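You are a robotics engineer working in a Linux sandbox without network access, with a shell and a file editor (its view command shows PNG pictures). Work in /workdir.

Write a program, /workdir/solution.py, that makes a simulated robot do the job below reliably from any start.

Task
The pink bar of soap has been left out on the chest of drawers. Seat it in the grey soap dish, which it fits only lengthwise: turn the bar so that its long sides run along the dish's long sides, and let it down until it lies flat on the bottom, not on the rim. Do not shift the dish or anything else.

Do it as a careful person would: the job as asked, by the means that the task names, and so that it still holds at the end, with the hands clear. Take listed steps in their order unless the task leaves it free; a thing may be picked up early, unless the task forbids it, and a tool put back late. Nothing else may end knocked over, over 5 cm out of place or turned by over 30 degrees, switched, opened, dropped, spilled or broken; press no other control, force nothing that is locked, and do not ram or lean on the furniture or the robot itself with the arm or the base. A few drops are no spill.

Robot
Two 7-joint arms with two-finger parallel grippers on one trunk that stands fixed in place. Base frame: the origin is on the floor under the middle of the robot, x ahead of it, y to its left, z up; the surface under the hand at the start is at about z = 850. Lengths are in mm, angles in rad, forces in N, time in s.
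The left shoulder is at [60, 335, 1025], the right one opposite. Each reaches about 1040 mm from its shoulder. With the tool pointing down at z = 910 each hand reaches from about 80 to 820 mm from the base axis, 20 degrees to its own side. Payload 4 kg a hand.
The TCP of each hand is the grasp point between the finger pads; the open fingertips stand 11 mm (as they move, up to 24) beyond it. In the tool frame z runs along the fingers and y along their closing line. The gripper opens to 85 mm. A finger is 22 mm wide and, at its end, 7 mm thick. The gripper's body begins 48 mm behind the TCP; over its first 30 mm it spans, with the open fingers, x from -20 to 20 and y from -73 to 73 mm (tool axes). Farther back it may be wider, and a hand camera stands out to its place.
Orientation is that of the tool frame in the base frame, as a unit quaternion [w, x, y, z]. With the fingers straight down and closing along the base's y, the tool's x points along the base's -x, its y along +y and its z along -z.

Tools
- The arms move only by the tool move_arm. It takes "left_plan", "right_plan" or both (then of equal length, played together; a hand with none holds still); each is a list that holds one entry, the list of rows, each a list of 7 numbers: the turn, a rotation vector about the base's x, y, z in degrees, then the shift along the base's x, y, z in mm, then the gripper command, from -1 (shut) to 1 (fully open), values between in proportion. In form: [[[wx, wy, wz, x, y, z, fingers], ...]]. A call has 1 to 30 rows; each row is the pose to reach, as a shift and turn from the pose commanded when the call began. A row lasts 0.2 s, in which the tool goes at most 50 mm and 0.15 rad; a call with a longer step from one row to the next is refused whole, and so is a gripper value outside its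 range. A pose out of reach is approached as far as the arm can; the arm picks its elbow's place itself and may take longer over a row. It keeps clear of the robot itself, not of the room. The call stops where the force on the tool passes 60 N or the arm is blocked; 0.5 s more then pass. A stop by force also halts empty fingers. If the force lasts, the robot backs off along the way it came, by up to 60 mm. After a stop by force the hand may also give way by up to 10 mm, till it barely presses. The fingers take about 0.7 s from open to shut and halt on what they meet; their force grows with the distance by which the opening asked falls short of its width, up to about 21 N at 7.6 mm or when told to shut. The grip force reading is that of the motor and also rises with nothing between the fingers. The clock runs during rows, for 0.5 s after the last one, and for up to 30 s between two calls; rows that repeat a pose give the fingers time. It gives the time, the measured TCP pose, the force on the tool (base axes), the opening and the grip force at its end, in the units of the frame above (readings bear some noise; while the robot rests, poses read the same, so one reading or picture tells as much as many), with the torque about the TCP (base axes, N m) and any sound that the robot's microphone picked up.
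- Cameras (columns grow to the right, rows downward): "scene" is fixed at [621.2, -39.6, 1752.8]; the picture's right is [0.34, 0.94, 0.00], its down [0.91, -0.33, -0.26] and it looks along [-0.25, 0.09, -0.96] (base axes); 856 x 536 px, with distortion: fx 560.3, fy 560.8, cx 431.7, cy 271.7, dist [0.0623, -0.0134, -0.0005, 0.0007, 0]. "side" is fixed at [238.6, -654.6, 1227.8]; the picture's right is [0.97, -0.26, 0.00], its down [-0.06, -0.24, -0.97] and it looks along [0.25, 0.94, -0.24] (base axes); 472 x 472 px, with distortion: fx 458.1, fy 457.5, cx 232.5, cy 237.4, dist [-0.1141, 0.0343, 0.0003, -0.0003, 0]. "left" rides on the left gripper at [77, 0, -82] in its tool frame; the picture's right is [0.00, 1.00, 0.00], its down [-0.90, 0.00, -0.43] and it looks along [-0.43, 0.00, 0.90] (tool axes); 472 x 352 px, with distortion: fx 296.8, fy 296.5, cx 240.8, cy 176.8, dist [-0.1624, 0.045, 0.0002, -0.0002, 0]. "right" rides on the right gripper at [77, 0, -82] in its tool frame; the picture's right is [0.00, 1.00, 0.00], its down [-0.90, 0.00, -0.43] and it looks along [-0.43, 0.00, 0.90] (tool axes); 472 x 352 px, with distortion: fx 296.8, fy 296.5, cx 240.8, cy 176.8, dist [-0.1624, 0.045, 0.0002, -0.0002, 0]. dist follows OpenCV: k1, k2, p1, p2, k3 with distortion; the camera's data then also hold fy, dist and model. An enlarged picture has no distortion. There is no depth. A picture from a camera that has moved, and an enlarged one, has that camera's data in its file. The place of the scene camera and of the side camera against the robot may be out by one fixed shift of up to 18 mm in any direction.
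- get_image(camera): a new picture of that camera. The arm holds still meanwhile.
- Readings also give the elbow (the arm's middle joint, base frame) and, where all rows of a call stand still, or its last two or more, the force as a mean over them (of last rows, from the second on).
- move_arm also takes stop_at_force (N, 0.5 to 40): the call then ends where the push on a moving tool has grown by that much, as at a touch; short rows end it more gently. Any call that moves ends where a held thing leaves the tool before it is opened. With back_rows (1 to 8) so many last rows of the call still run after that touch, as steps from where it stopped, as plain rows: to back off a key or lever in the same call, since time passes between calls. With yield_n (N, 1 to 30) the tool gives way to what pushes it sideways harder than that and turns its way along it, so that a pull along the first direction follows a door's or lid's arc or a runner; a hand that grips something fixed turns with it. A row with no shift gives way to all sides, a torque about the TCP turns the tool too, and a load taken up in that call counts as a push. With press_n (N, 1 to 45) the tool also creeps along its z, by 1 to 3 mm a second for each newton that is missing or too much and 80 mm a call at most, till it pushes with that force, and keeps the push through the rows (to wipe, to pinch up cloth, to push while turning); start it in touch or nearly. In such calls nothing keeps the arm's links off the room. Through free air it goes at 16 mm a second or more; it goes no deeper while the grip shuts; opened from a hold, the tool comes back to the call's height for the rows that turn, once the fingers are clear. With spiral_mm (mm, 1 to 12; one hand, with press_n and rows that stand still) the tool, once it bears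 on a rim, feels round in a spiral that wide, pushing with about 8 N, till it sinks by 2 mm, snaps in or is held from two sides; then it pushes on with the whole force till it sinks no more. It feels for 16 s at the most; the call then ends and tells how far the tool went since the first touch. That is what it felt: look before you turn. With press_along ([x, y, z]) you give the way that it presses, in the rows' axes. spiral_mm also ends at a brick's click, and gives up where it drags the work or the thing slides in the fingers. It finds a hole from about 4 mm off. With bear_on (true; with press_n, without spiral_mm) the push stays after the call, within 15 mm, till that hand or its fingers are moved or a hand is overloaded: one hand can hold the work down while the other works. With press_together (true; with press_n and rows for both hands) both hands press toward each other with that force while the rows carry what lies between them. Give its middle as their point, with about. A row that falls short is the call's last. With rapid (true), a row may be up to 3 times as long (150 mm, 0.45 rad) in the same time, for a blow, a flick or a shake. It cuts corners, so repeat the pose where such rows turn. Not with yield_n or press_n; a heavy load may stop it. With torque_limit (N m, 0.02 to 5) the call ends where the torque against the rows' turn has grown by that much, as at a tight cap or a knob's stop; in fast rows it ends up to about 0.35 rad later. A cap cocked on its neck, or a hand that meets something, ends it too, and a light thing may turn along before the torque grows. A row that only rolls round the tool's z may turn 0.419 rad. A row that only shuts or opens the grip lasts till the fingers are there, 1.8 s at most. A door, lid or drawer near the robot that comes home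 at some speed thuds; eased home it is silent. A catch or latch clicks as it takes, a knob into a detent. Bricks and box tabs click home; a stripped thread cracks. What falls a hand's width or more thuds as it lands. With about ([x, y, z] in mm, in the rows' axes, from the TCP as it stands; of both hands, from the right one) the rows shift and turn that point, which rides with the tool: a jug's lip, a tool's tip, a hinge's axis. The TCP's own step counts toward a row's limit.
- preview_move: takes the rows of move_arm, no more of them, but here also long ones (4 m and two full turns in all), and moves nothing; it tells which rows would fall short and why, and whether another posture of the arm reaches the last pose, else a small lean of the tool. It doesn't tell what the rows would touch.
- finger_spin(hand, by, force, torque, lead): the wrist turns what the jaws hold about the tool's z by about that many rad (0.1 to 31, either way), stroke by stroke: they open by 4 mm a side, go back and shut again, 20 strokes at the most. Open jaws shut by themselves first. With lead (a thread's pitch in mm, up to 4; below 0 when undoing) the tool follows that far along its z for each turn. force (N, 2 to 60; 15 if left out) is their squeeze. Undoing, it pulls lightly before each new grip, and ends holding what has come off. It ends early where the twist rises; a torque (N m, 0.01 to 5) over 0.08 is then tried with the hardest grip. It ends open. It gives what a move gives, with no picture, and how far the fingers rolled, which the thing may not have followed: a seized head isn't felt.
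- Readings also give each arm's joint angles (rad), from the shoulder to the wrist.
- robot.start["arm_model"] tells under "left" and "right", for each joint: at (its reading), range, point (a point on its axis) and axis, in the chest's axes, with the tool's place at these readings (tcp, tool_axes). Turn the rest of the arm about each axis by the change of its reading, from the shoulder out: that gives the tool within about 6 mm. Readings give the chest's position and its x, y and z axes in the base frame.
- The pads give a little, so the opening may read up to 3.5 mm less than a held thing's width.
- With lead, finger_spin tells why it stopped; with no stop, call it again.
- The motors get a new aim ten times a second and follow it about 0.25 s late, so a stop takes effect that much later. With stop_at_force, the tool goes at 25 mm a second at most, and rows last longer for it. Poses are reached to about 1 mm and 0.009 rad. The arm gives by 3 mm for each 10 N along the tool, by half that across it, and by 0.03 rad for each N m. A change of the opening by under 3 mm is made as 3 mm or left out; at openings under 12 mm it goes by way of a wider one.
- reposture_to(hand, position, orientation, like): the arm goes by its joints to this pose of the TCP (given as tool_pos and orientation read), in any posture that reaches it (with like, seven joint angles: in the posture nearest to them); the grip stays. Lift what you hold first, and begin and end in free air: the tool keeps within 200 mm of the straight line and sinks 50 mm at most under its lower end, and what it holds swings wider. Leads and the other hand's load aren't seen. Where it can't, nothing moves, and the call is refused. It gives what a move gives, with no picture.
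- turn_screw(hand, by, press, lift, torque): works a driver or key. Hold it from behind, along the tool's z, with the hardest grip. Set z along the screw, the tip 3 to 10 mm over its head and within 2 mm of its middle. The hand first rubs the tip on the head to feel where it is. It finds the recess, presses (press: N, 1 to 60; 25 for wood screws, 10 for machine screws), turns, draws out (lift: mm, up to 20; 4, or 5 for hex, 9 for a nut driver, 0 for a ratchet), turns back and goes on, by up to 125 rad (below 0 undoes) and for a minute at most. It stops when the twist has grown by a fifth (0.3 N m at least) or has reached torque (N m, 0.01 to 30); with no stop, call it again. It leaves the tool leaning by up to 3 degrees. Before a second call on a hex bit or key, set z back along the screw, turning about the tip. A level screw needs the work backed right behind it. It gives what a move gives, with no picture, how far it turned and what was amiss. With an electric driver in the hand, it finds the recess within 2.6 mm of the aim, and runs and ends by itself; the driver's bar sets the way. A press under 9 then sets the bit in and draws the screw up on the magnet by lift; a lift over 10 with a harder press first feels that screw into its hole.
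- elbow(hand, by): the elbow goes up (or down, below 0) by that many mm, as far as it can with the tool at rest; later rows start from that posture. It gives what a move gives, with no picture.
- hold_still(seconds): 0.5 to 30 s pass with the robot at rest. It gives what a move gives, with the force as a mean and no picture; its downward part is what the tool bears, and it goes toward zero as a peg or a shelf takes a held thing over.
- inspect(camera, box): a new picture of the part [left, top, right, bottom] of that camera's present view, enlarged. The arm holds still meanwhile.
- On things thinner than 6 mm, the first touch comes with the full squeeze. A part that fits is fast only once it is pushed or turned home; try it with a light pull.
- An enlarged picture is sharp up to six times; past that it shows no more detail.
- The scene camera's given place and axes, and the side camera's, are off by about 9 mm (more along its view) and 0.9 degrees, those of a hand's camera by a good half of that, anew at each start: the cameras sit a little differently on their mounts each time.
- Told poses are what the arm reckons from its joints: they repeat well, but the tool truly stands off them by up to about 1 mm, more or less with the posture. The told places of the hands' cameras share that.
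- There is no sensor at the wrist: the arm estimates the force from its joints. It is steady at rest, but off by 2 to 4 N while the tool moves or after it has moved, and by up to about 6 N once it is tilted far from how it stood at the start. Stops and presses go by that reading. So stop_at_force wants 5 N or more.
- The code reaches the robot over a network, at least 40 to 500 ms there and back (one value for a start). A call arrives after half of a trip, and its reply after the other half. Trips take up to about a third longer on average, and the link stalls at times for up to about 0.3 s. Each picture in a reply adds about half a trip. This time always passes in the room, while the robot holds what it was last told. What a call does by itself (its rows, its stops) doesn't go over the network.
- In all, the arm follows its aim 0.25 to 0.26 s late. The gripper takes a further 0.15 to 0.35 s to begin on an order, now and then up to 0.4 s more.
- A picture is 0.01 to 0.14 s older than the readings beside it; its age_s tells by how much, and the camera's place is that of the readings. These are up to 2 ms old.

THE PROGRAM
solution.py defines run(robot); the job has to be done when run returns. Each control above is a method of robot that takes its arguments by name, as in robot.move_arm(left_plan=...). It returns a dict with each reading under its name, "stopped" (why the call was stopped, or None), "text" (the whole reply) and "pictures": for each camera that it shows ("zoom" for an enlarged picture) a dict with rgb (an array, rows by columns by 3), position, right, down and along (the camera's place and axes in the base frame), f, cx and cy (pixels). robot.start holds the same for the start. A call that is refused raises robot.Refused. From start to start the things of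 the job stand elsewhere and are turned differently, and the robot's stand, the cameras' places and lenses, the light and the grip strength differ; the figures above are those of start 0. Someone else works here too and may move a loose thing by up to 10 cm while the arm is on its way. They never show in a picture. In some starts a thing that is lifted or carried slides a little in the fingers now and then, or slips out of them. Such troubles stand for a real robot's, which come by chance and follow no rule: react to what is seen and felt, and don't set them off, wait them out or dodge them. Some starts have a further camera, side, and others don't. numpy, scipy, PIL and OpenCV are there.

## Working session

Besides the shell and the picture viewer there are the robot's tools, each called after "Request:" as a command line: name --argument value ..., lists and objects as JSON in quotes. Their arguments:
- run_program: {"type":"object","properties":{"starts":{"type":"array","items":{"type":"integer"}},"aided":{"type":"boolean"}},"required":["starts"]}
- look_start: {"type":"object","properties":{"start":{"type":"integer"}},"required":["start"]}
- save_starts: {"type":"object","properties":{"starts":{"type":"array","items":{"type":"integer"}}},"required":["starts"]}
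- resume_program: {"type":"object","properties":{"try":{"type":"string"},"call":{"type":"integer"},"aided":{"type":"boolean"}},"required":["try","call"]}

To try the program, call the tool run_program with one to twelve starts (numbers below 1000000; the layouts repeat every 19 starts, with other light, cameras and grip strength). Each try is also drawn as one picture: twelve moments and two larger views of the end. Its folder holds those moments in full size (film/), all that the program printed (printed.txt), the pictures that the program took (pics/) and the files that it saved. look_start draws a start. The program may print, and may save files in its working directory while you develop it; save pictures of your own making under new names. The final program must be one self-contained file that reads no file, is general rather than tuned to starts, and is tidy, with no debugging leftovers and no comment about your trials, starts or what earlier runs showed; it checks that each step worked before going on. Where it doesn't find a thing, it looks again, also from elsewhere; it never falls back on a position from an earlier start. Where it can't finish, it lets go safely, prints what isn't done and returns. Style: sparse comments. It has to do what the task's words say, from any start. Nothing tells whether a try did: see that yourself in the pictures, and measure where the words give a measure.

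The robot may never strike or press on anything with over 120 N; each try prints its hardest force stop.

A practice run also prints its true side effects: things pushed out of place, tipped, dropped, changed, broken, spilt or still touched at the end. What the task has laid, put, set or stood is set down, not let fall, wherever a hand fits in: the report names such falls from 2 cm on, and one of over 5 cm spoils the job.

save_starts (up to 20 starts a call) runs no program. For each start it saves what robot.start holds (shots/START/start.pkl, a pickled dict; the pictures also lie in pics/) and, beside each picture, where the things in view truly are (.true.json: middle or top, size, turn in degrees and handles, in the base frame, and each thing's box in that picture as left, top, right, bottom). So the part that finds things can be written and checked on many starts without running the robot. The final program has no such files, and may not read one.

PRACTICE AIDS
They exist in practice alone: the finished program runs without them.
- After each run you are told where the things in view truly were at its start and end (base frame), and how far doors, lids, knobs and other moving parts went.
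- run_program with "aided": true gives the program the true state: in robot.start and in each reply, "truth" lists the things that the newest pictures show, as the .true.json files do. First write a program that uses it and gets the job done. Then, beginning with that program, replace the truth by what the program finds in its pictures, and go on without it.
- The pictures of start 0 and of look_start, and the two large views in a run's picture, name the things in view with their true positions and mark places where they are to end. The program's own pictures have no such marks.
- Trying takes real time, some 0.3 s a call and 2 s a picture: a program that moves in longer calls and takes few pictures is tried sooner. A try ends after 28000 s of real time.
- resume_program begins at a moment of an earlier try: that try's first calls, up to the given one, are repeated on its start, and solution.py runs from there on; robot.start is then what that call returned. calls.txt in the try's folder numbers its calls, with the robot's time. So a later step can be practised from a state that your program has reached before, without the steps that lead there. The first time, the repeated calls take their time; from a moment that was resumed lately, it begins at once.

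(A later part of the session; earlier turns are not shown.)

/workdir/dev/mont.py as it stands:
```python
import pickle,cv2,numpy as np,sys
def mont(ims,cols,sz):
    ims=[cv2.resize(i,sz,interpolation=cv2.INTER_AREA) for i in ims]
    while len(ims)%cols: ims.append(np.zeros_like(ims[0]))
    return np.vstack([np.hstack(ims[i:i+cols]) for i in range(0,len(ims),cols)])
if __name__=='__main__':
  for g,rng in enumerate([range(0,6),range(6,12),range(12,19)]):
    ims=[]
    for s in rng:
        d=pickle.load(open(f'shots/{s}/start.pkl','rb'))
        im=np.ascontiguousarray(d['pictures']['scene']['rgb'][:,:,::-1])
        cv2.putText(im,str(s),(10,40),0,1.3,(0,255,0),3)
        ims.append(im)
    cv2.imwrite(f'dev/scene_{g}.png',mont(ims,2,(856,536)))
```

View /workdir/dev/right.png

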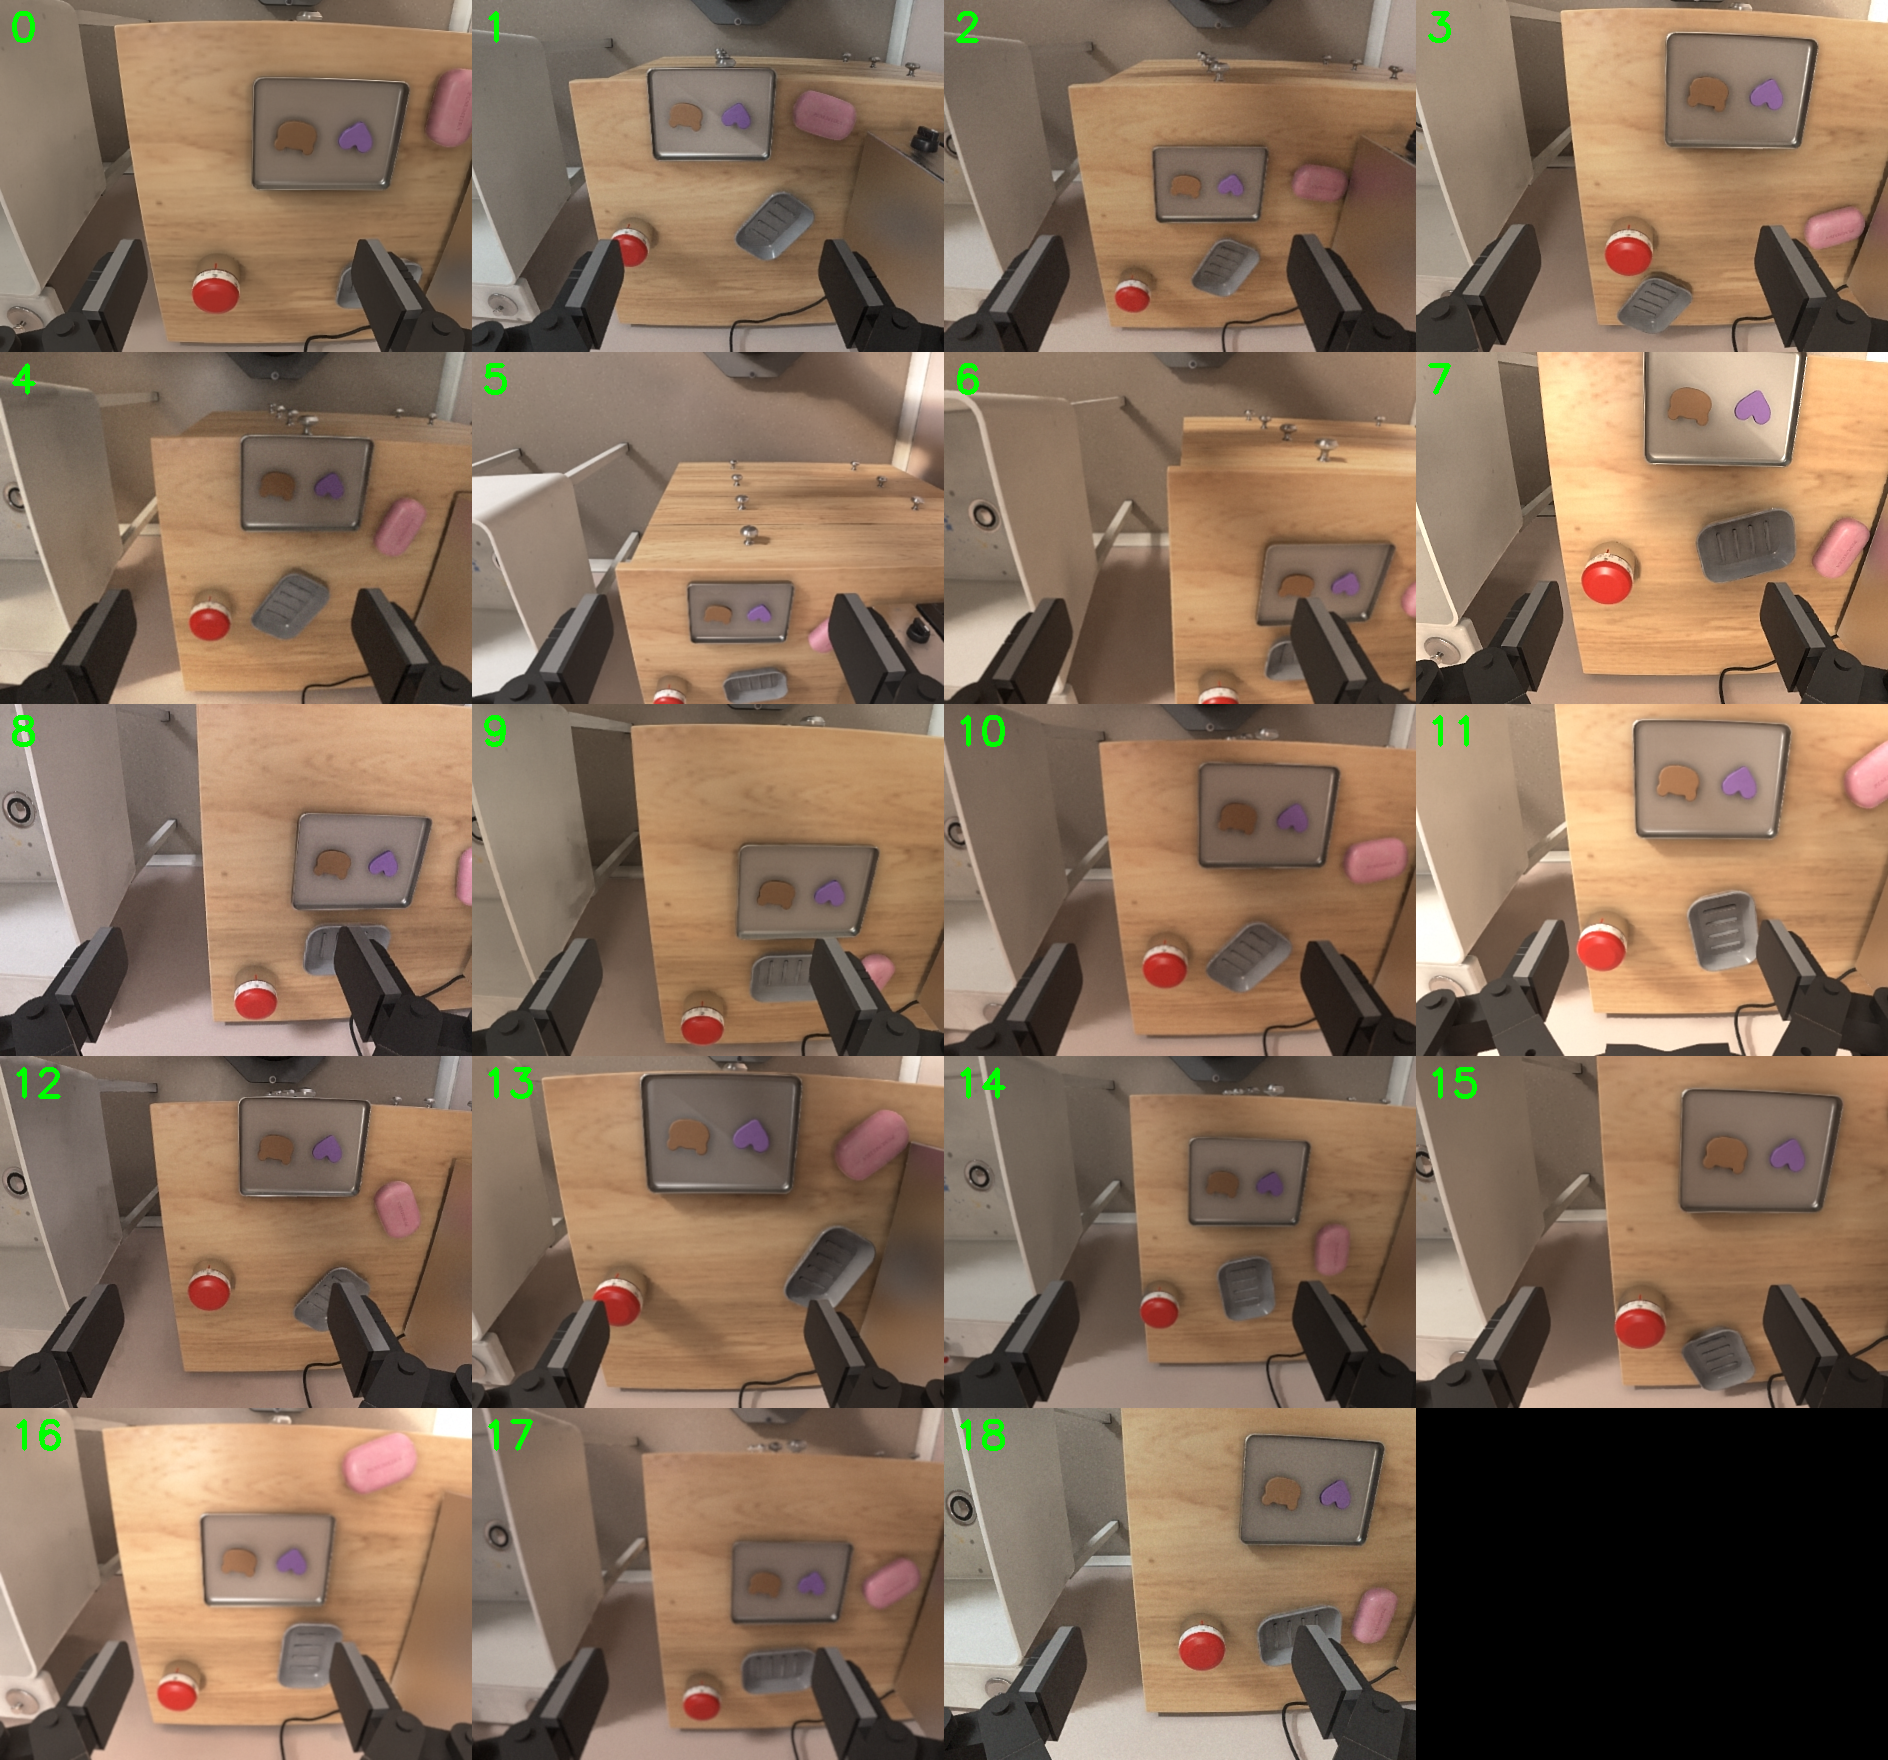

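```bash
cd /workdir; cat > dev/lib.py <<'E'
import numpy as np, pickle
from scipy.spatial.transform import Rotation as Rot
DOWN = np.diag([-1.0, 1.0, -1.0])
def Rz(d): return Rot.from_euler('z', d, degrees=True).as_matrix()
def Rv(v): return Rot.from_rotvec(v, degrees=True).as_matrix()
class B:
    def __init__(s, robot):
        s.r = robot; s.last = robot.start; s.g = {'left': 1.0, 'right': 1.0}; s.log = []
    def pose(s, h):
        q = s.last[h + '_orientation']
        return np.array(s.last[h + '_tool_pos']), Rot.from_quat([q[1], q[2], q[3], q[0]]).as_matrix()
    def rows(s, h, p, R, g=None, mm=40, rad=0.13):
        p0, R0 = s.pose(h)
        R = R0 if R is None else R
        w = Rot.from_matrix(R @ R0.T).as_rotvec(); d = np.array(p) - p0
        n = int(max(1, np.ceil(np.linalg.norm(d) / mm), np.ceil(np.linalg.norm(w) / rad)))
        if g is not None: s.g[h] = g
        return [[*map(float, np.degrees(w) * k / n), *map(float, d * k / n), s.g[h]] for k in range(1, n + 1)]
    def go(s, h, p, R=None, g=None, mm=40, **kw):
        rows = s.rows(h, p, R, g, mm)
        s.last = s.r.move_arm(**{h + '_plan': [rows]}, **kw)
        print('go', h, np.round(p, 1), '->', s.last[h + '_tool_pos'], s.last[h+'_ft_force'], s.last[h+'_gripper_width'], s.last['stopped'], list(s.last.get('pictures', {})), s.last['time'])
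        return s.last
    def pic(s, cam, box=None, tag=''):
        r = s.r.get_image(camera=cam) if box is None else s.r.inspect(camera=cam, box=box)
        p = r['pictures'][cam if box is None else 'zoom']
        s.log.append(dict(tag=tag, cam=cam, box=box, pic=p, last={k: v for k, v in s.last.items() if k != 'pictures'}, truth=r.get('truth')))
        return r
    def save(s): pickle.dump(s.log, open('log.pkl', 'wb'))
def thing(r, name):
    t = r['truth']
    if isinstance(t, dict): t = t.get('things', t)
    return next(x for x in t if x['name'] == name)
E
cat > dev/e1.py <<'E'
def run(robot):
    b = B(robot)
    print(type(robot.start['truth']), str(robot.start['truth'])[:300])
    print([m for m in dir(robot) if not m.startswith('_')])
    soap = np.array(thing(robot.start, 'bar of soap')['centre']); dish = np.array(thing(robot.start, 'soap dish')['centre'])
    p, R = b.pose('left')
    b.go('left', p + [0, 0, 80]); r = b.go('left', p + [-50, 150, 120]); print(r['text'])
    for w in (90, -90, -179):
        r = robot.preview_move(right_plan=[[[0, 0, w, 0, 0, 0, 1]]]); print(w, {k: v for k, v in r.items() if k!='truth'})
    r = robot.preview_move(right_plan=[[[0, 0, 0, 400, 100, -200, 1]]]); print(r['text'])
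    b.go('right', [500, -60, 1150]); r = b.pic('right', tag='a'); print(r['text'], [k for k in r])
    r = b.pic('right', [300, 60, 472, 188]); print(r['text'], {k: (v if k != 'rgb' else v.shape) for k, v in r['pictures']['zoom'].items()})
    b.go('right', [dish[0], dish[1] - 10, 1000]); b.pic('right', tag='dish')
    b.pic('right', [120, 70, 360, 250])
    b.pic('side', [200, 100, 472, 372])
    b.go('right', [520, -80, 1000])
    b.go('right', [440, -20, 930], Rv([45, 0, 0]) @ Rz(-90) @ DOWN) if False else None
    b.go('right', [470, -20, 1000], Rz(-90) @ DOWN); b.pic('right')
    b.pic('side', [150, 50, 472, 372])
    b.go('right', [470, -20, 1000], g=-1); b.go('right', [470, -20, 1000], g=-1); robot.hold_still(seconds=1);b.pic('side', [150, 50, 472, 372])
    b.pic('side', [180, 310, 270, 370])
    b.pic('side', [320, 300, 410, 360])
    b.save()
E
cat dev/lib.py dev/e1.py > solution.py
```

```text
(no output)
```

Request:
run_program --starts '[0]' --aided true

```text
start 0: the program ran to its end; ended at 24 s after 23 calls; force stops 0; side effects: none; picture: runs/002_start0/film.png
truly, at the start (base frame, mm): bar of soap middle [411.0, 73.0, 865.0], turned -3.0 degrees; soap dish middle [670.0, 33.0, 862.0], turned -91.0 degrees; mini oven temperature dial middle [383.0, 158.0, 1042.0], turned to -0.0 degrees (shut 0.0, open 270.0); mini oven door middle [397.0, 379.0, 993.0], turned to -0.0 degrees (shut 0.0, open 88.0); mini oven timer dial middle [383.0, 158.0, 944.0], turned to 0.0 degrees (shut 0.0, open 270.0); polymer clay bear middle [451.0, -106.0, 857.0], turned -100.0 degrees; small baking tin middle [450.0, -71.0, 857.0], turned 90.0 degrees; polymer clay heart middle [449.0, -36.0, 857.0], turned -100.0 degrees; dial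 middle [650.0, -201.0, 898.0], turned to 0.0 degrees (shut 0.0, open 355.0); kitchen timer middle [650.0, -201.0, 867.0], turned -90.0 degrees; mini oven plug middle [838.0, -50.0, 1050.0], turned -90.0 degrees; top chest drawer middle [510.0, 150.0, 721.0], slid to 0.0 (shut 0.0, open 393.0)
truly, at the end (base frame, mm): bar of soap middle [411.0, 73.0, 865.0], turned -3.0 degrees; soap dish middle [670.0, 33.0, 862.0], turned -91.0 degrees; polymer clay heart middle [449.0, -36.0, 857.0], turned -100.0 degrees; small baking tin middle [450.0, -71.0, 857.0], turned 90.0 degrees; polymer clay bear middle [451.0, -106.0, 857.0], turned -100.0 degrees; mini oven temperature dial middle [383.0, 158.0, 1042.0], turned to -0.0 degrees (shut 0.0, open 270.0); mini oven timer dial middle [383.0, 158.0, 944.0], turned to 0.0 degrees (shut 0.0, open 270.0); mini oven door middle [397.0, 379.0, 993.0], turned to -0.0 degrees (shut 0.0, open 88.0); dial middle [650.0, -201.0, 898.0], turned to 0.0 degrees (shut 0.0, open 355.0); kitchen timer middle [650.0, -201.0, 867.0], turned -90.0 degrees; top chest drawer middle [510.0, 150.0, 721.0], slid to 0.0 (shut 0.0, open 393.0); mini oven cord middle [793.0, 22.0, 890.0]; mini oven plug middle [838.0, -50.0, 1050.0], turned -90.0 degrees
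truly, parts that move: mini oven temperature dial turns from 0 (shut) to 270 (open) degrees: -0 at the start, -0 to -0 on the way, -0 at the end; mini oven door turns from 0 (shut) to 88 (open) degrees: -0 at the start, -0 to -0 on the way, -0 at the end; mini oven timer dial turns from 0 (shut) to 270 (open) degrees: 0 at the start, 0 to 0 on the way, 0 at the end; dial turns from 0 (shut) to 355 (open) degrees: 0 at the start, 0 to 0 on the way, 0 at the end; top chest drawer slides from 0 (shut) to 393 (open) mm: 0 at the start, 0 to 0 on the way, 0 at the end
: 4.3
left_tool_pos: [342.9, 387.4, 1257.8]
left_orientation: [0.002, 0.0, 1.0, -0.002]
left_ft_force: [0.7, 0.5, -0.7]
left_ft_torque: [-0.1, 0.08, -0.03]
left_gripper_width: 85.1
left_grip_force: 0.0
left_joint angles: [-1.461, 0.225, -1.644, 1.152, 0.243, 1.991, 3.06]
left_elbow: [57.1, 417.8, 1436.0]
right_tool_pos: [429.7, -163.9, 1092.6]
right_orientation: [0.0, 0.0, 1.0, 0.0]
right_ft_force: [-0.1, -0.4, 0.1]
right_ft_torque: [0.03, 0.0, 0.0]
right_gripper_width: 85.1
right_grip_force: 0.0
right_joint angles: [-0.18, 0.323, -0.843, 1.433, 0.239, 1.492, 2.485]
right_elbow: [186.1, -361.1, 1424.9]
left joints allow a turn about the tool's z of: [0.175, -6.283]
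chest position: [-0.0, -0.1, 1024.8]
chest axes: [[1.0, 0.0, 0.0], [0.0, 1.0, 0.0001], [0.0, -0.0001, 1.0]]
90 {'stopped': None, 'text': 'right hand would fall short: row 1 (row 1: joint 6, 7 at its end (1 is at the shoulder); short by 1.0 mm and 0.209 rad; another posture of the arm reaches the last pose)', 'right hand would fall short': 'row 1 (row 1: joint 6, 7 at its end (1 is at the shoulder); short by 1.0 mm and 0.209 rad; another posture of the arm reaches the last pose)', 'pictures': {}}
-90 {'stopped': None, 'text': 'every row is in reach', 'every row is in reach': '', 'pictures': {}}
-179 {'stopped': None, 'text': 'every row is in reach', 'every row is in reach': '', 'pictures': {}}
right hand would fall short: row 1 (row 1: joint 4 at its end (1 is at the shoulder); short by 128.0 mm and 0.0 rad; no clear posture reaches the last pose from here; it does with the tool turned by [0.0, -0.524, 0.0] rad about the base axes)
go right [ 500  -60 1150] -> [500.0, -60.0, 1149.5] [1.0, -0.9, 0.1] 85.1 None [] 7.2
taken ['stopped', 'text', 'taken', 'truth', 'pictures']
2.34 times; it has an f, cx and cy of its own {'position': array([ 422.4,  -60. , 1230.8]), 'right': array([3.0e-04, 1.0e+00, 1.8e-03]), 'down': array([ 0.9032, -0.0012,  0.4293]), 'along': array([ 0.4293,  0.0015, -0.9032]), 'f': 693.3, 'cx': -139.3, 'cy': 315.4, 'age_s': 0.115, 'rgb': (351, 472, 3)}
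go right [ 670.   23. 1000.] -> [632.7, 4.9, 1031.3] [-0.7, -0.3, -0.7] 85.1 None [] 10.1
go right [ 520  -80 1000] -> [520.2, -80.3, 1000.7] [-1.5, -1.3, 0.7] 85.1 None [] 13.6
go right [ 470  -20 1000] -> [470.6, -19.5, 1000.4] [0.3, -0.7, 0.5] 85.1 None [] 16.9
go right [ 470  -20 1000] -> [469.1, -20.0, 1000.0] [0.3, -0.3, 0.2] 0.0 None [] 20.1
go right [ 470  -20 1000] -> [470.1, -20.2, 999.9] [0.3, -0.2, 0.1] 0.0 None [] 21.1
```

```bash
cd /workdir; ls runs/002_start0 runs/002_start0/pics; cat runs/002_start0/printed.txt | head -20; cat runs/002_start0/calls.txt | cut -c1-150; python3 - <<'E'
import pickle,cv2,numpy as np,sys
sys.path.insert(0,'dev')
L=pickle.load(open('runs/002_start0/log.pkl','rb'))
ims=[]
for l in L:
    im=l['pic']['rgb'][:,:,::-1]; print(im.shape,l['box'],l['pic']['f'])
    c=np.zeros((472,472,3),np.uint8); c[:im.shape[0],:im.shape[1]]=im[:472,:472]; ims.append(c)
from mont import mont
cv2.imwrite('dev/m.png',mont(ims,4,(472,472)))
E
```

```text
runs/002_start0:
calls.txt
film
film.png
log.pkl
pics
printed.txt
solution.py

runs/002_start0/pics:
000_left.json
000_left.png
000_right.json
000_right.png
000_scene.json
000_scene.png
000_side.json
000_side.png
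009_right.json
009_right.png
010_zoom.json
010_zoom.png
012_right.json
012_right.png
014_zoom.json
014_zoom.png
015_zoom.json
015_zoom.png
019_right.json
019_right.png
020_zoom.json
020_zoom.png
025_zoom.json
025_zoom.png
026_zoom.json
026_zoom.png
027_zoom.json
027_zoom.png
<class 'list'> [{'name': 'bar of soap', 'centre': [411.0, 73.0, 865.0], 'size': [87.0, 57.0, 30.0], 'yaw': -3.0, 'tilt': 0, 'foot_top_z': [850.0, 880.0]}, {'name': 'soap dish', 'centre': [670.0, 33.0, 862.0], 'size': [125.0, 90.0, 24.0], 'yaw': -91.0, 'tilt': 0, 'foot_top_z': [850.0, 874.0]}, {'name': 'mini oven t
['Refused', 'start']
go left [ 393.4  237.9 1217.1] -> [393.5, 238.2, 1217.0] [-0.5, 0.5, 1.9] 85.1 None [] 1.1
go left [ 343.4  387.9 1257.1] -> [342.9, 387.4, 1257.8] [0.7, 0.5, -0.7] 85.1 None [] 4.3
time: 4.3
left_tool_pos: [342.9, 387.4, 1257.8]
left_orientation: [0.002, 0.0, 1.0, -0.002]
left_ft_force: [0.7, 0.5, -0.7]
left_ft_torque: [-0.1, 0.08, -0.03]
left_gripper_width: 85.1
left_grip_force: 0.0
left_joint angles: [-1.461, 0.225, -1.644, 1.152, 0.243, 1.991, 3.06]
left_elbow: [57.1, 417.8, 1436.0]
right_tool_pos: [429.7, -163.9, 1092.6]
right_orientation: [0.0, 0.0, 1.0, 0.0]
right_ft_force: [-0.1, -0.4, 0.1]
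right_ft_torque: [0.03, 0.0, 0.0]
right_gripper_width: 85.1
right_grip_force: 0.0
right_joint angles: [-0.18, 0.323, -0.843, 1.433, 0.239, 1.492, 2.485]
1 1.1 s move_arm
2 4.3 s move_arm
3 4.7 s preview_move
4 5.0 s preview_move
5 5.3 s preview_move
6 5.6 s preview_move
7 7.2 s move_arm
8 7.4 s get_image
9 7.8 s inspect
10 10.1 s move_arm
11 10.4 s get_image
12 10.8 s inspect
13 11.2 s inspect
14 13.6 s move_arm
15 16.9 s move_arm
16 17.2 s get_image
17 17.6 s inspect
18 20.1 s move_arm
19 21.1 s move_arm
20 22.8 s hold_still
21 23.1 s inspect
22 23.5 s inspect
23 23.9 s inspect
(352, 472, 3) None 296.8
(351, 472, 3) [300, 60, 472, 188] 693.3
(352, 472, 3) None 296.8
(351, 472, 3) [120, 70, 360, 250] 552.5
(472, 472, 3) [200, 100, 472, 372] 762.4
(352, 472, 3) None 296.8
(472, 472, 3) [150, 50, 472, 372] 640.8
(472, 472, 3) [150, 50, 472, 372] 640.8
(472, 472, 3) [180, 310, 270, 370] 2376.9
(472, 472, 3) [320, 300, 410, 360] 2300.4
```

View /workdir/dev/m.png

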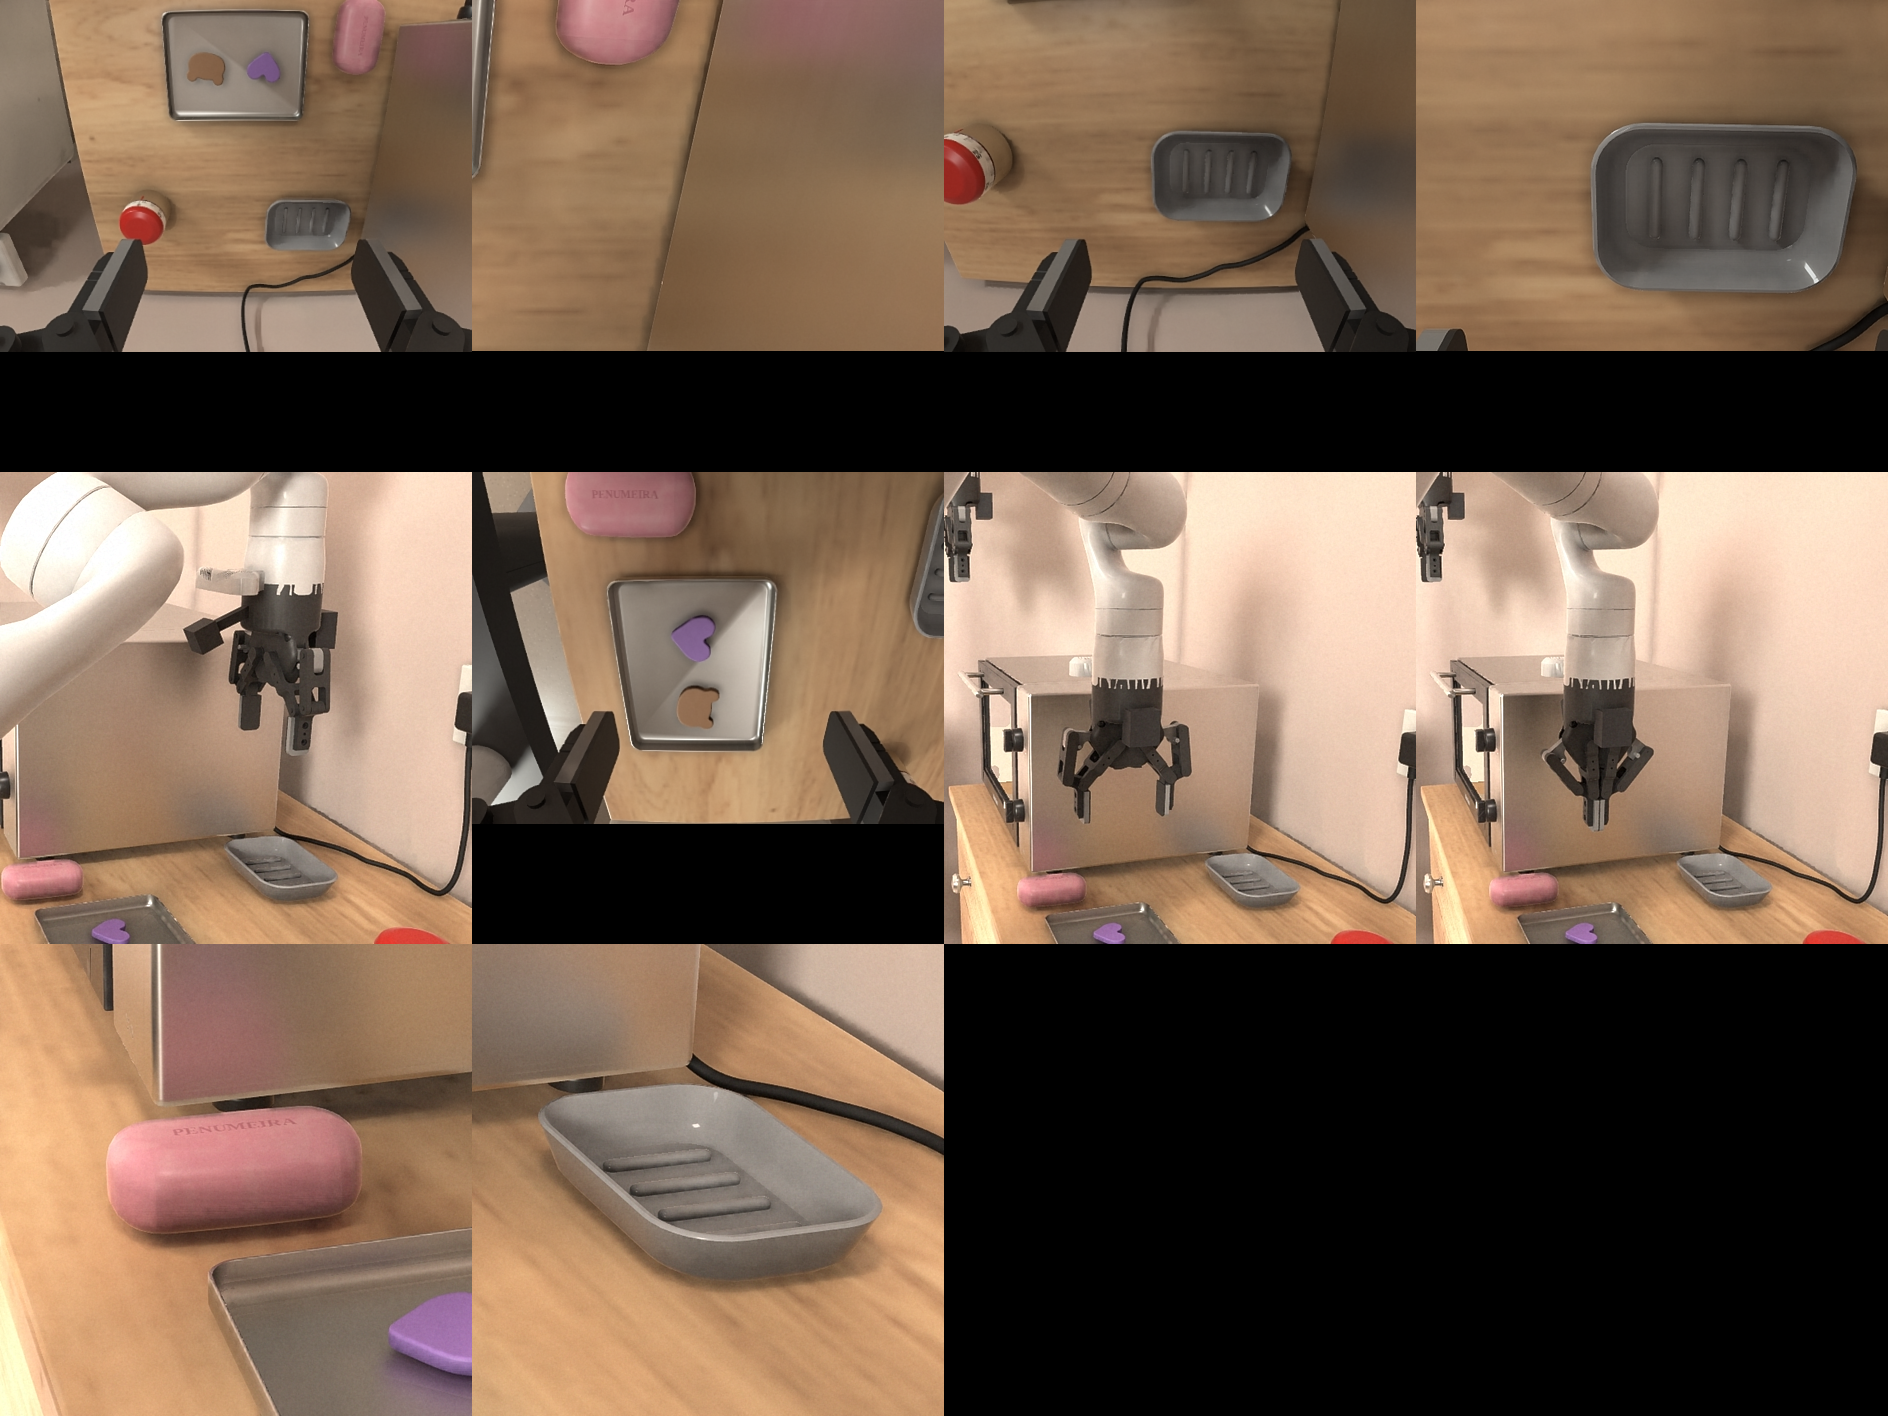

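```bash
cd /workdir; cat > dev/cam.py <<'E'
import numpy as np, cv2
def KD(p): return np.array([[p['f'],0,p['cx']],[0,p.get('fy',p['f']),p['cy']],[0,0,1.]]), np.array(p.get('dist',np.zeros(5)),float)
def axes(p): return np.array([p['right'],p['down'],p['along']],float)
def proj(p,X):
    K,D=KD(p); c=(np.atleast_2d(X)-p['position'])@axes(p).T
    return cv2.projectPoints(c.astype(float),np.zeros(3),np.zeros(3),K,D)[0].reshape(-1,2)
def ray(p,uv):
    K,D=KD(p); n=cv2.undistortPoints(np.array(uv,float).reshape(-1,1,2),K,D).reshape(-1,2)
    return np.c_[n,np.ones(len(n))]@axes(p)
def hit(p,uv,val,ax=2):
    d=ray(p,uv); return p['position']+d*((val-p['position'][ax])/d[:,ax])[:,None]
def tri(obs):
    A=np.zeros((3,3));b=np.zeros(3)
    for p,uv in obs:
        d=ray(p,uv)[0]; d/=np.linalg.norm(d); M=np.eye(3)-np.outer(d,d); A+=M; b+=M@p['position']
    return np.linalg.solve(A,b)
E
python3 - <<'E'
import pickle,cv2,numpy as np,sys
sys.path.insert(0,'dev')
from cam import *
np.set_printoptions(precision=1,suppress=True)
L=[l['pic'] for l in pickle.load(open('runs/002_start0/log.pkl','rb'))]
S=pickle.load(open('shots/0/start.pkl','rb'))['pictures']
print('front bottom',tri([(L[0],(399,26)),(L[8],(162,160))]))
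print('back bottom',tri([(L[2],(363,217)),(L[9],(220,115))]))
print('front top',tri([(S['scene'],(493,224)),(L[6],(80,213))]))
print('back top',tri([(S['scene'],(603,488)),(L[6],(315,212))]))
print('wall foot line z=865',hit(L[1],[(250,0),(176,350)],865))
print('dish c',hit(L[3],[(176,205),(438,170),(310,124),(310,292)],874))
print('tin',hit(L[0],[(163,60),(305,60),(235,11),(235,120)],864))
print('back edge of the top',hit(L[0],[(200,292)],850),hit(L[2],[(200,290)],850))
print('edges',hit(S['right'],[(115,25),(167,343)],850))
tcp=np.array([470.6,-19.5,1000.4])
for n,uv,y in [('tipL',(1085,822),-19.5),('tipR',(1163,815),-19.5),('knuckleL',(1057,778),-19.5),('knuckleR',(1192,770),-19.5),('kLtop',(1062,730),-19.5),('kRtop',(1188,725),-19.5),('baseL',(1093,700),-19.5),('baseR',(1162,700),-19.5),('wristL',(1093,650),-19.5),('wristR',(1163,650),-19.5),('boxTL',(1129,708),-75),('boxBR',(1160,742),-75),('j6L',(1082,545),-19.5),('j6R',(1186,520),-19.5)]:
    print(n,hit(L[6],[(uv[0]-944,uv[1]-472)],y,1)[0]-tcp)
tcp=np.array([632.7, 4.9, 1031.3])
for n,uv in [('cam',(184,632)),('camlow',(200,654)),('vis',(196,570)),('vislow',(200,586)),('box',(336,612)),('boxlow',(336,648)),('baseL',(243,610)),('baseR',(322,605))]:
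    print(n,hit(L[4],[(uv[0],uv[1]-472)],4.9,1)[0]-tcp)
E
```

```text
front bottom [401.5 132.4 853.3]
back bottom [731.1 136.4 851.9]
front top [ 408.2  116.6 1105.1]
back top [ 734.5  118.5 1098.4]
wall foot line z=865 [[428.6 127.8 865. ]
 [619.4 129.4 865. ]]
dish c [[667.3 -24.  874. ]
 [649.6  98.2 874. ]
 [627.5  37.6 874. ]
 [717.   42.7 874. ]]
tin [[ 442.6 -151.7  864. ]
 [ 443.2   16.9  864. ]
 [ 389.6  -65.7  864. ]
 [ 517.2  -66.6  864. ]]
back edge of the top [[ 833.2 -133.   850. ]] [[836.1 -45.2 850. ]]
edges [[ 333.2 -292.8  850. ]
 [ 836.2 -295.8  850. ]]
tipL [-37.7   0.  -23.4]
tipR [ 54.8   0.  -23.9]
knuckleL [-69.4   0.   29.6]
knuckleR [88.1  0.  26.8]
kLtop [-63.9   0.   81.7]
kRtop [80.4  0.  79.1]
baseL [-30.1   0.  112.1]
baseR [ 48.2   0.  108.6]
wristL [-30.8   0.  164.3]
wristR [ 47.2   0.  162.4]
boxTL [-10.8 -55.5 112.6]
boxBR [ 23.3 -55.5  76.3]
j6L [-43.4   0.  267.5]
j6R [ 67.1   0.  293.6]
cam [-93.2  -0.   93.3]
camlow [-75.7  -0.   71.5]
vis [-83.7  -0.  150.7]
vislow [-78.9  -0.  135.9]
box [ 69.1  -0.  107.2]
boxlow [72.8 -0.  71. ]
baseL [-33.   -0.  112.2]
baseR [ 52.6  -0.  114.6]
```

```bash
cd /workdir; cat > dev/e2.py <<'E'
def T(b, robot, tag=''):
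    r = b.pic('right', tag=tag)
    for n in ('bar of soap', 'soap dish'):
        try: print('   ', tag, thing(r, n))
        except StopIteration: pass
    return r
def run(robot):
    b = B(robot)
    t = thing(robot.start, 'bar of soap'); soap = np.array(t['centre']); yaw = t['yaw']
    d = thing(robot.start, 'soap dish'); dish = np.array(d['centre'])
    p, R = b.pose('left')
    b.go('left', p + [0, 0, 60]); b.go('left', p + [0, 150, 70])
    p = np.array([480, -40, 1100.])
    b.go('right', p, Rz(-100) @ DOWN); b.go('right', p, Rz(-200) @ DOWN); 
    b.go('right', p, Rz(90 + yaw) @ DOWN, g=-0.1)
    print(b.last['text'])
    R = Rz(yaw) @ Rv([22, 0, 0]) @ Rz(90) @ DOWN
    z = R[:, 2]
    tip = soap + [0, 0, 15]
    # lowest fingertip edge at tool (11, 0, 21)
    tcp = tip - R @ [11, 0, 21] + [0, 3, 0]
    b.go('right', tcp - 80 * z, R); T(b, robot, 'hover')
    b.go('right', tcp + [0, 0, 12]); T(b, robot, 'near')
    f0 = b.last['right_ft_force']
    b.go('right', tcp - [0, 0, 8], mm=2, stop_at_force=5); print(b.last['text'][:0], b.last['stopped']); T(b, robot, 'touch')
    b.pic('scene', [400, 300, 650, 500])
    p, R = b.pose('right')
    b.go('right', p + [-60, -25, 0], Rz(-30) @ R, mm=8, press_n=6, press_along=[0, 0, -1]); T(b, robot, 'drag')
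    print(b.last['text'])
    b.pic('scene', [400, 250, 650, 450])
    p, R = b.pose('right')
    b.go('right', p + [0, -10, 60]); T(b, robot, 'up')
    b.save()
E
cat dev/lib.py dev/e2.py > solution.py
```

```text
(no output)
```

Request:
run_program --starts '[7]' --aided true

```text
start 7: the program ran to its end; ended at 30 s after 17 calls; force stops 0; side effects: none; picture: runs/003_start7/film.png
truly, at the start (base frame, mm): bar of soap middle [561.0, 178.0, 865.0], turned -20.0 degrees; soap dish middle [555.0, 44.0, 862.0], turned 106.0 degrees; mini oven temperature dial middle [383.0, 259.0, 1042.0], turned to -0.0 degrees (shut 0.0, open 270.0); mini oven timer dial middle [383.0, 259.0, 944.0], turned to 0.0 degrees (shut 0.0, open 270.0); mini oven door middle [397.0, 479.0, 993.0], turned to -0.0 degrees (shut 0.0, open 88.0); dial middle [589.0, -130.0, 898.0], turned to 0.0 degrees (shut 0.0, open 355.0); polymer clay bear middle [390.0, -35.0, 857.0], turned -100.0 degrees; small baking tin middle [389.0, 0.0, 857.0], turned 90.0 degrees; polymer clay heart middle [388.0, 35.0, 857.0], turned -100.0 degrees; kitchen timer middle [589.0, -130.0, 867.0], turned -90.0 degrees; top chest drawer middle [510.0, 250.0, 721.0], slid to 0.0 (shut 0.0, open 393.0); mini oven cord middle [793.0, 122.0, 890.0]
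truly, at the end (base frame, mm): bar of soap middle [503.0, 154.0, 865.0], turned -44.0 degrees; soap dish middle [555.0, 44.0, 862.0], turned 106.0 degrees; mini oven timer dial middle [383.0, 259.0, 944.0], turned to 0.0 degrees (shut 0.0, open 270.0); mini oven temperature dial middle [383.0, 259.0, 1042.0], turned to -0.0 degrees (shut 0.0, open 270.0); polymer clay heart middle [388.0, 35.0, 857.0], turned -100.0 degrees; small baking tin middle [389.0, 0.0, 857.0], turned 90.0 degrees; mini oven door middle [397.0, 479.0, 993.0], turned to -0.0 degrees (shut 0.0, open 88.0); polymer clay bear middle [390.0, -35.0, 857.0], turned -100.0 degrees; top chest drawer middle [510.0, 250.0, 721.0], slid to 0.0 (shut 0.0, open 393.0); dial middle [589.0, -130.0, 898.0], turned to 0.0 degrees (shut 0.0, open 355.0); mini oven cord middle [793.0, 122.0, 890.0]; kitchen timer middle [589.0, -130.0, 867.0], turned -90.0 degrees; second chest drawer middle [509.0, 250.0, 545.0], slid to 0.0 (shut 0.0, open 393.0)
truly, parts that move: mini oven temperature dial turns from 0 (shut) to 270 (open) degrees: -0 at the start, -0 to -0 on the way, -0 at the end; mini oven timer dial turns from 0 (shut) to 270 (open) degrees: 0 at the start, 0 to 0 on the way, 0 at the end; mini oven door turns from 0 (shut) to 88 (open) degrees: -0 at the start, -0 to -0 on the way, -0 at the end; dial turns from 0 (shut) to 355 (open) degrees: 0 at the start, 0 to 0 on the way, 0 at the end; top chest drawer slides from 0 (shut) to 393 (open) mm: 0 at the start, 0 to 0 on the way, 0 at the end; second chest drawer slides from 0 (shut) to 393 (open) mm: 0 at the start, 0 to 0 on the way, 0 at the end
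'size': [87.0, 57.0, 30.0], 'yaw': -20.0, 'tilt': 0, 'foot_top_z': [850.0, 880.0]}
    near {'name': 'soap dish', 'centre': [555.0, 44.0, 862.0], 'size': [125.0, 90.0, 24.0], 'yaw': 106.0, 'tilt': 0, 'foot_top_z': [850.0, 874.0]}
go right [561.8 183.2 895.6] -> [561.6, 183.7, 904.4] [-1.4, 1.0, 5.2] 38.1 stopped in row 10 (right hand): the force on the tool changed by as much as was asked; the commanded pose now lies on the row's line, as far along as the tool got [] 22.4
 stopped in row 10 (right hand): the force on the tool changed by as much as was asked; the commanded pose now lies on the row's line, as far along as the tool got
    touch {'name': 'bar of soap', 'centre': [561.0, 178.0, 865.0], 'size': [87.0, 57.0, 30.0], 'yaw': -20.0, 'tilt': 0, 'foot_top_z': [850.0, 880.0]}
    touch {'name': 'soap dish', 'centre': [555.0, 44.0, 862.0], 'size': [125.0, 90.0, 24.0], 'yaw': 106.0, 'tilt': 0, 'foot_top_z': [850.0, 874.0]}
go right [501.6 158.7 904.4] -> [501.3, 159.0, 904.6] [-1.0, -0.7, 5.8] 38.4 None [] 26.4
    drag {'name': 'bar of soap', 'centre': [503.0, 155.0, 865.0], 'size': [87.0, 57.0, 30.0], 'yaw': -44.0, 'tilt': 10, 'foot_top_z': [845.0, 884.0]}
    drag {'name': 'soap dish', 'centre': [555.0, 44.0, 862.0], 'size': [125.0, 90.0, 24.0], 'yaw': 106.0, 'tilt': 0, 'foot_top_z': [850.0, 874.0]}
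time: 26.4
left_tool_pos: [368.0, 425.4, 1209.1]
left_orientation: [0.0, 0.0, 1.0, 0.0]
left_ft_force: [-1.9, -1.9, 1.1]
left_ft_torque: [0.42, -0.18, 0.18]
left_gripper_width: 85.2
left_grip_force: 0.1
left_joint angles: [-1.318, 0.504, -1.834, 1.269, 0.531, 1.962, 2.808]
left_elbow: [97.2, 524.9, 1396.0]
right_tool_pos: [501.3, 159.0, 904.6]
right_orientation: [0.178, -0.338, 0.922, 0.066]
right_ft_force: [-1.0, -0.7, 5.8]
right_ft_torque: [0.11, 0.0, 0.13]
right_gripper_width: 38.4
right_grip_force: 0.3
right_joint angles: [1.292, 0.801, 0.803, 1.407, -0.738, 0.819, -2.777]
right_elbow: [151.0, -38.1, 1314.1]
right joints allow a turn about the tool's z of: [0.349, -6.283]
chest position: [-0.1, 0.0, 1024.8]
chest axes: [[1.0, 0.0, 0.0001], [0.0, 1.0, 0.0], [-0.0001, 0.0, 1.0]]
go right [501.3 149.  964.6] -> [501.4, 148.4, 963.3] [-4.1, 0.4, 2.6] 38.1 None [] 29.0
    up {'name': 'bar of soap', 'centre': [503.0, 154.0, 865.0], 'size': [87.0, 57.0, 30.0], 'yaw': -44.0, 'tilt': 11, 'foot_top_z': [845.0, 885.0]}
    up {'name': 'soap dish', 'centre': [555.0, 44.0, 862.0], 'size': [125.0, 90.0, 24.0], 'yaw': 106.0, 'tilt': 0, 'foot_top_z': [850.0, 874.0]}
```

```bash
cd /workdir; cat > dev/show.py <<'E'
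import pickle,cv2,numpy as np,sys
from mont import mont
L=pickle.load(open(sys.argv[1]+'/log.pkl','rb'))
idx=[int(a) for a in sys.argv[2:]] or range(len(L))
ims=[]
for i in idx:
    l=L[i]; im=np.ascontiguousarray(l['pic']['rgb'][:,:,::-1])
    k=min(472/im.shape[1],352/im.shape[0]); im=cv2.resize(im,None,fx=k,fy=k,interpolation=cv2.INTER_AREA)
    c=np.zeros((352,472,3),np.uint8); c[:im.shape[0],:im.shape[1]]=im[:352,:472]; cv2.putText(c,f"{i} {l['tag']}",(5,20),0,.6,(0,255,0),2); ims.append(c)
cv2.imwrite('dev/m.png',mont(ims,min(len(ims),4),(472,352)))
E
python3 dev/show.py runs/003_start7
```

```text
(no output)
```

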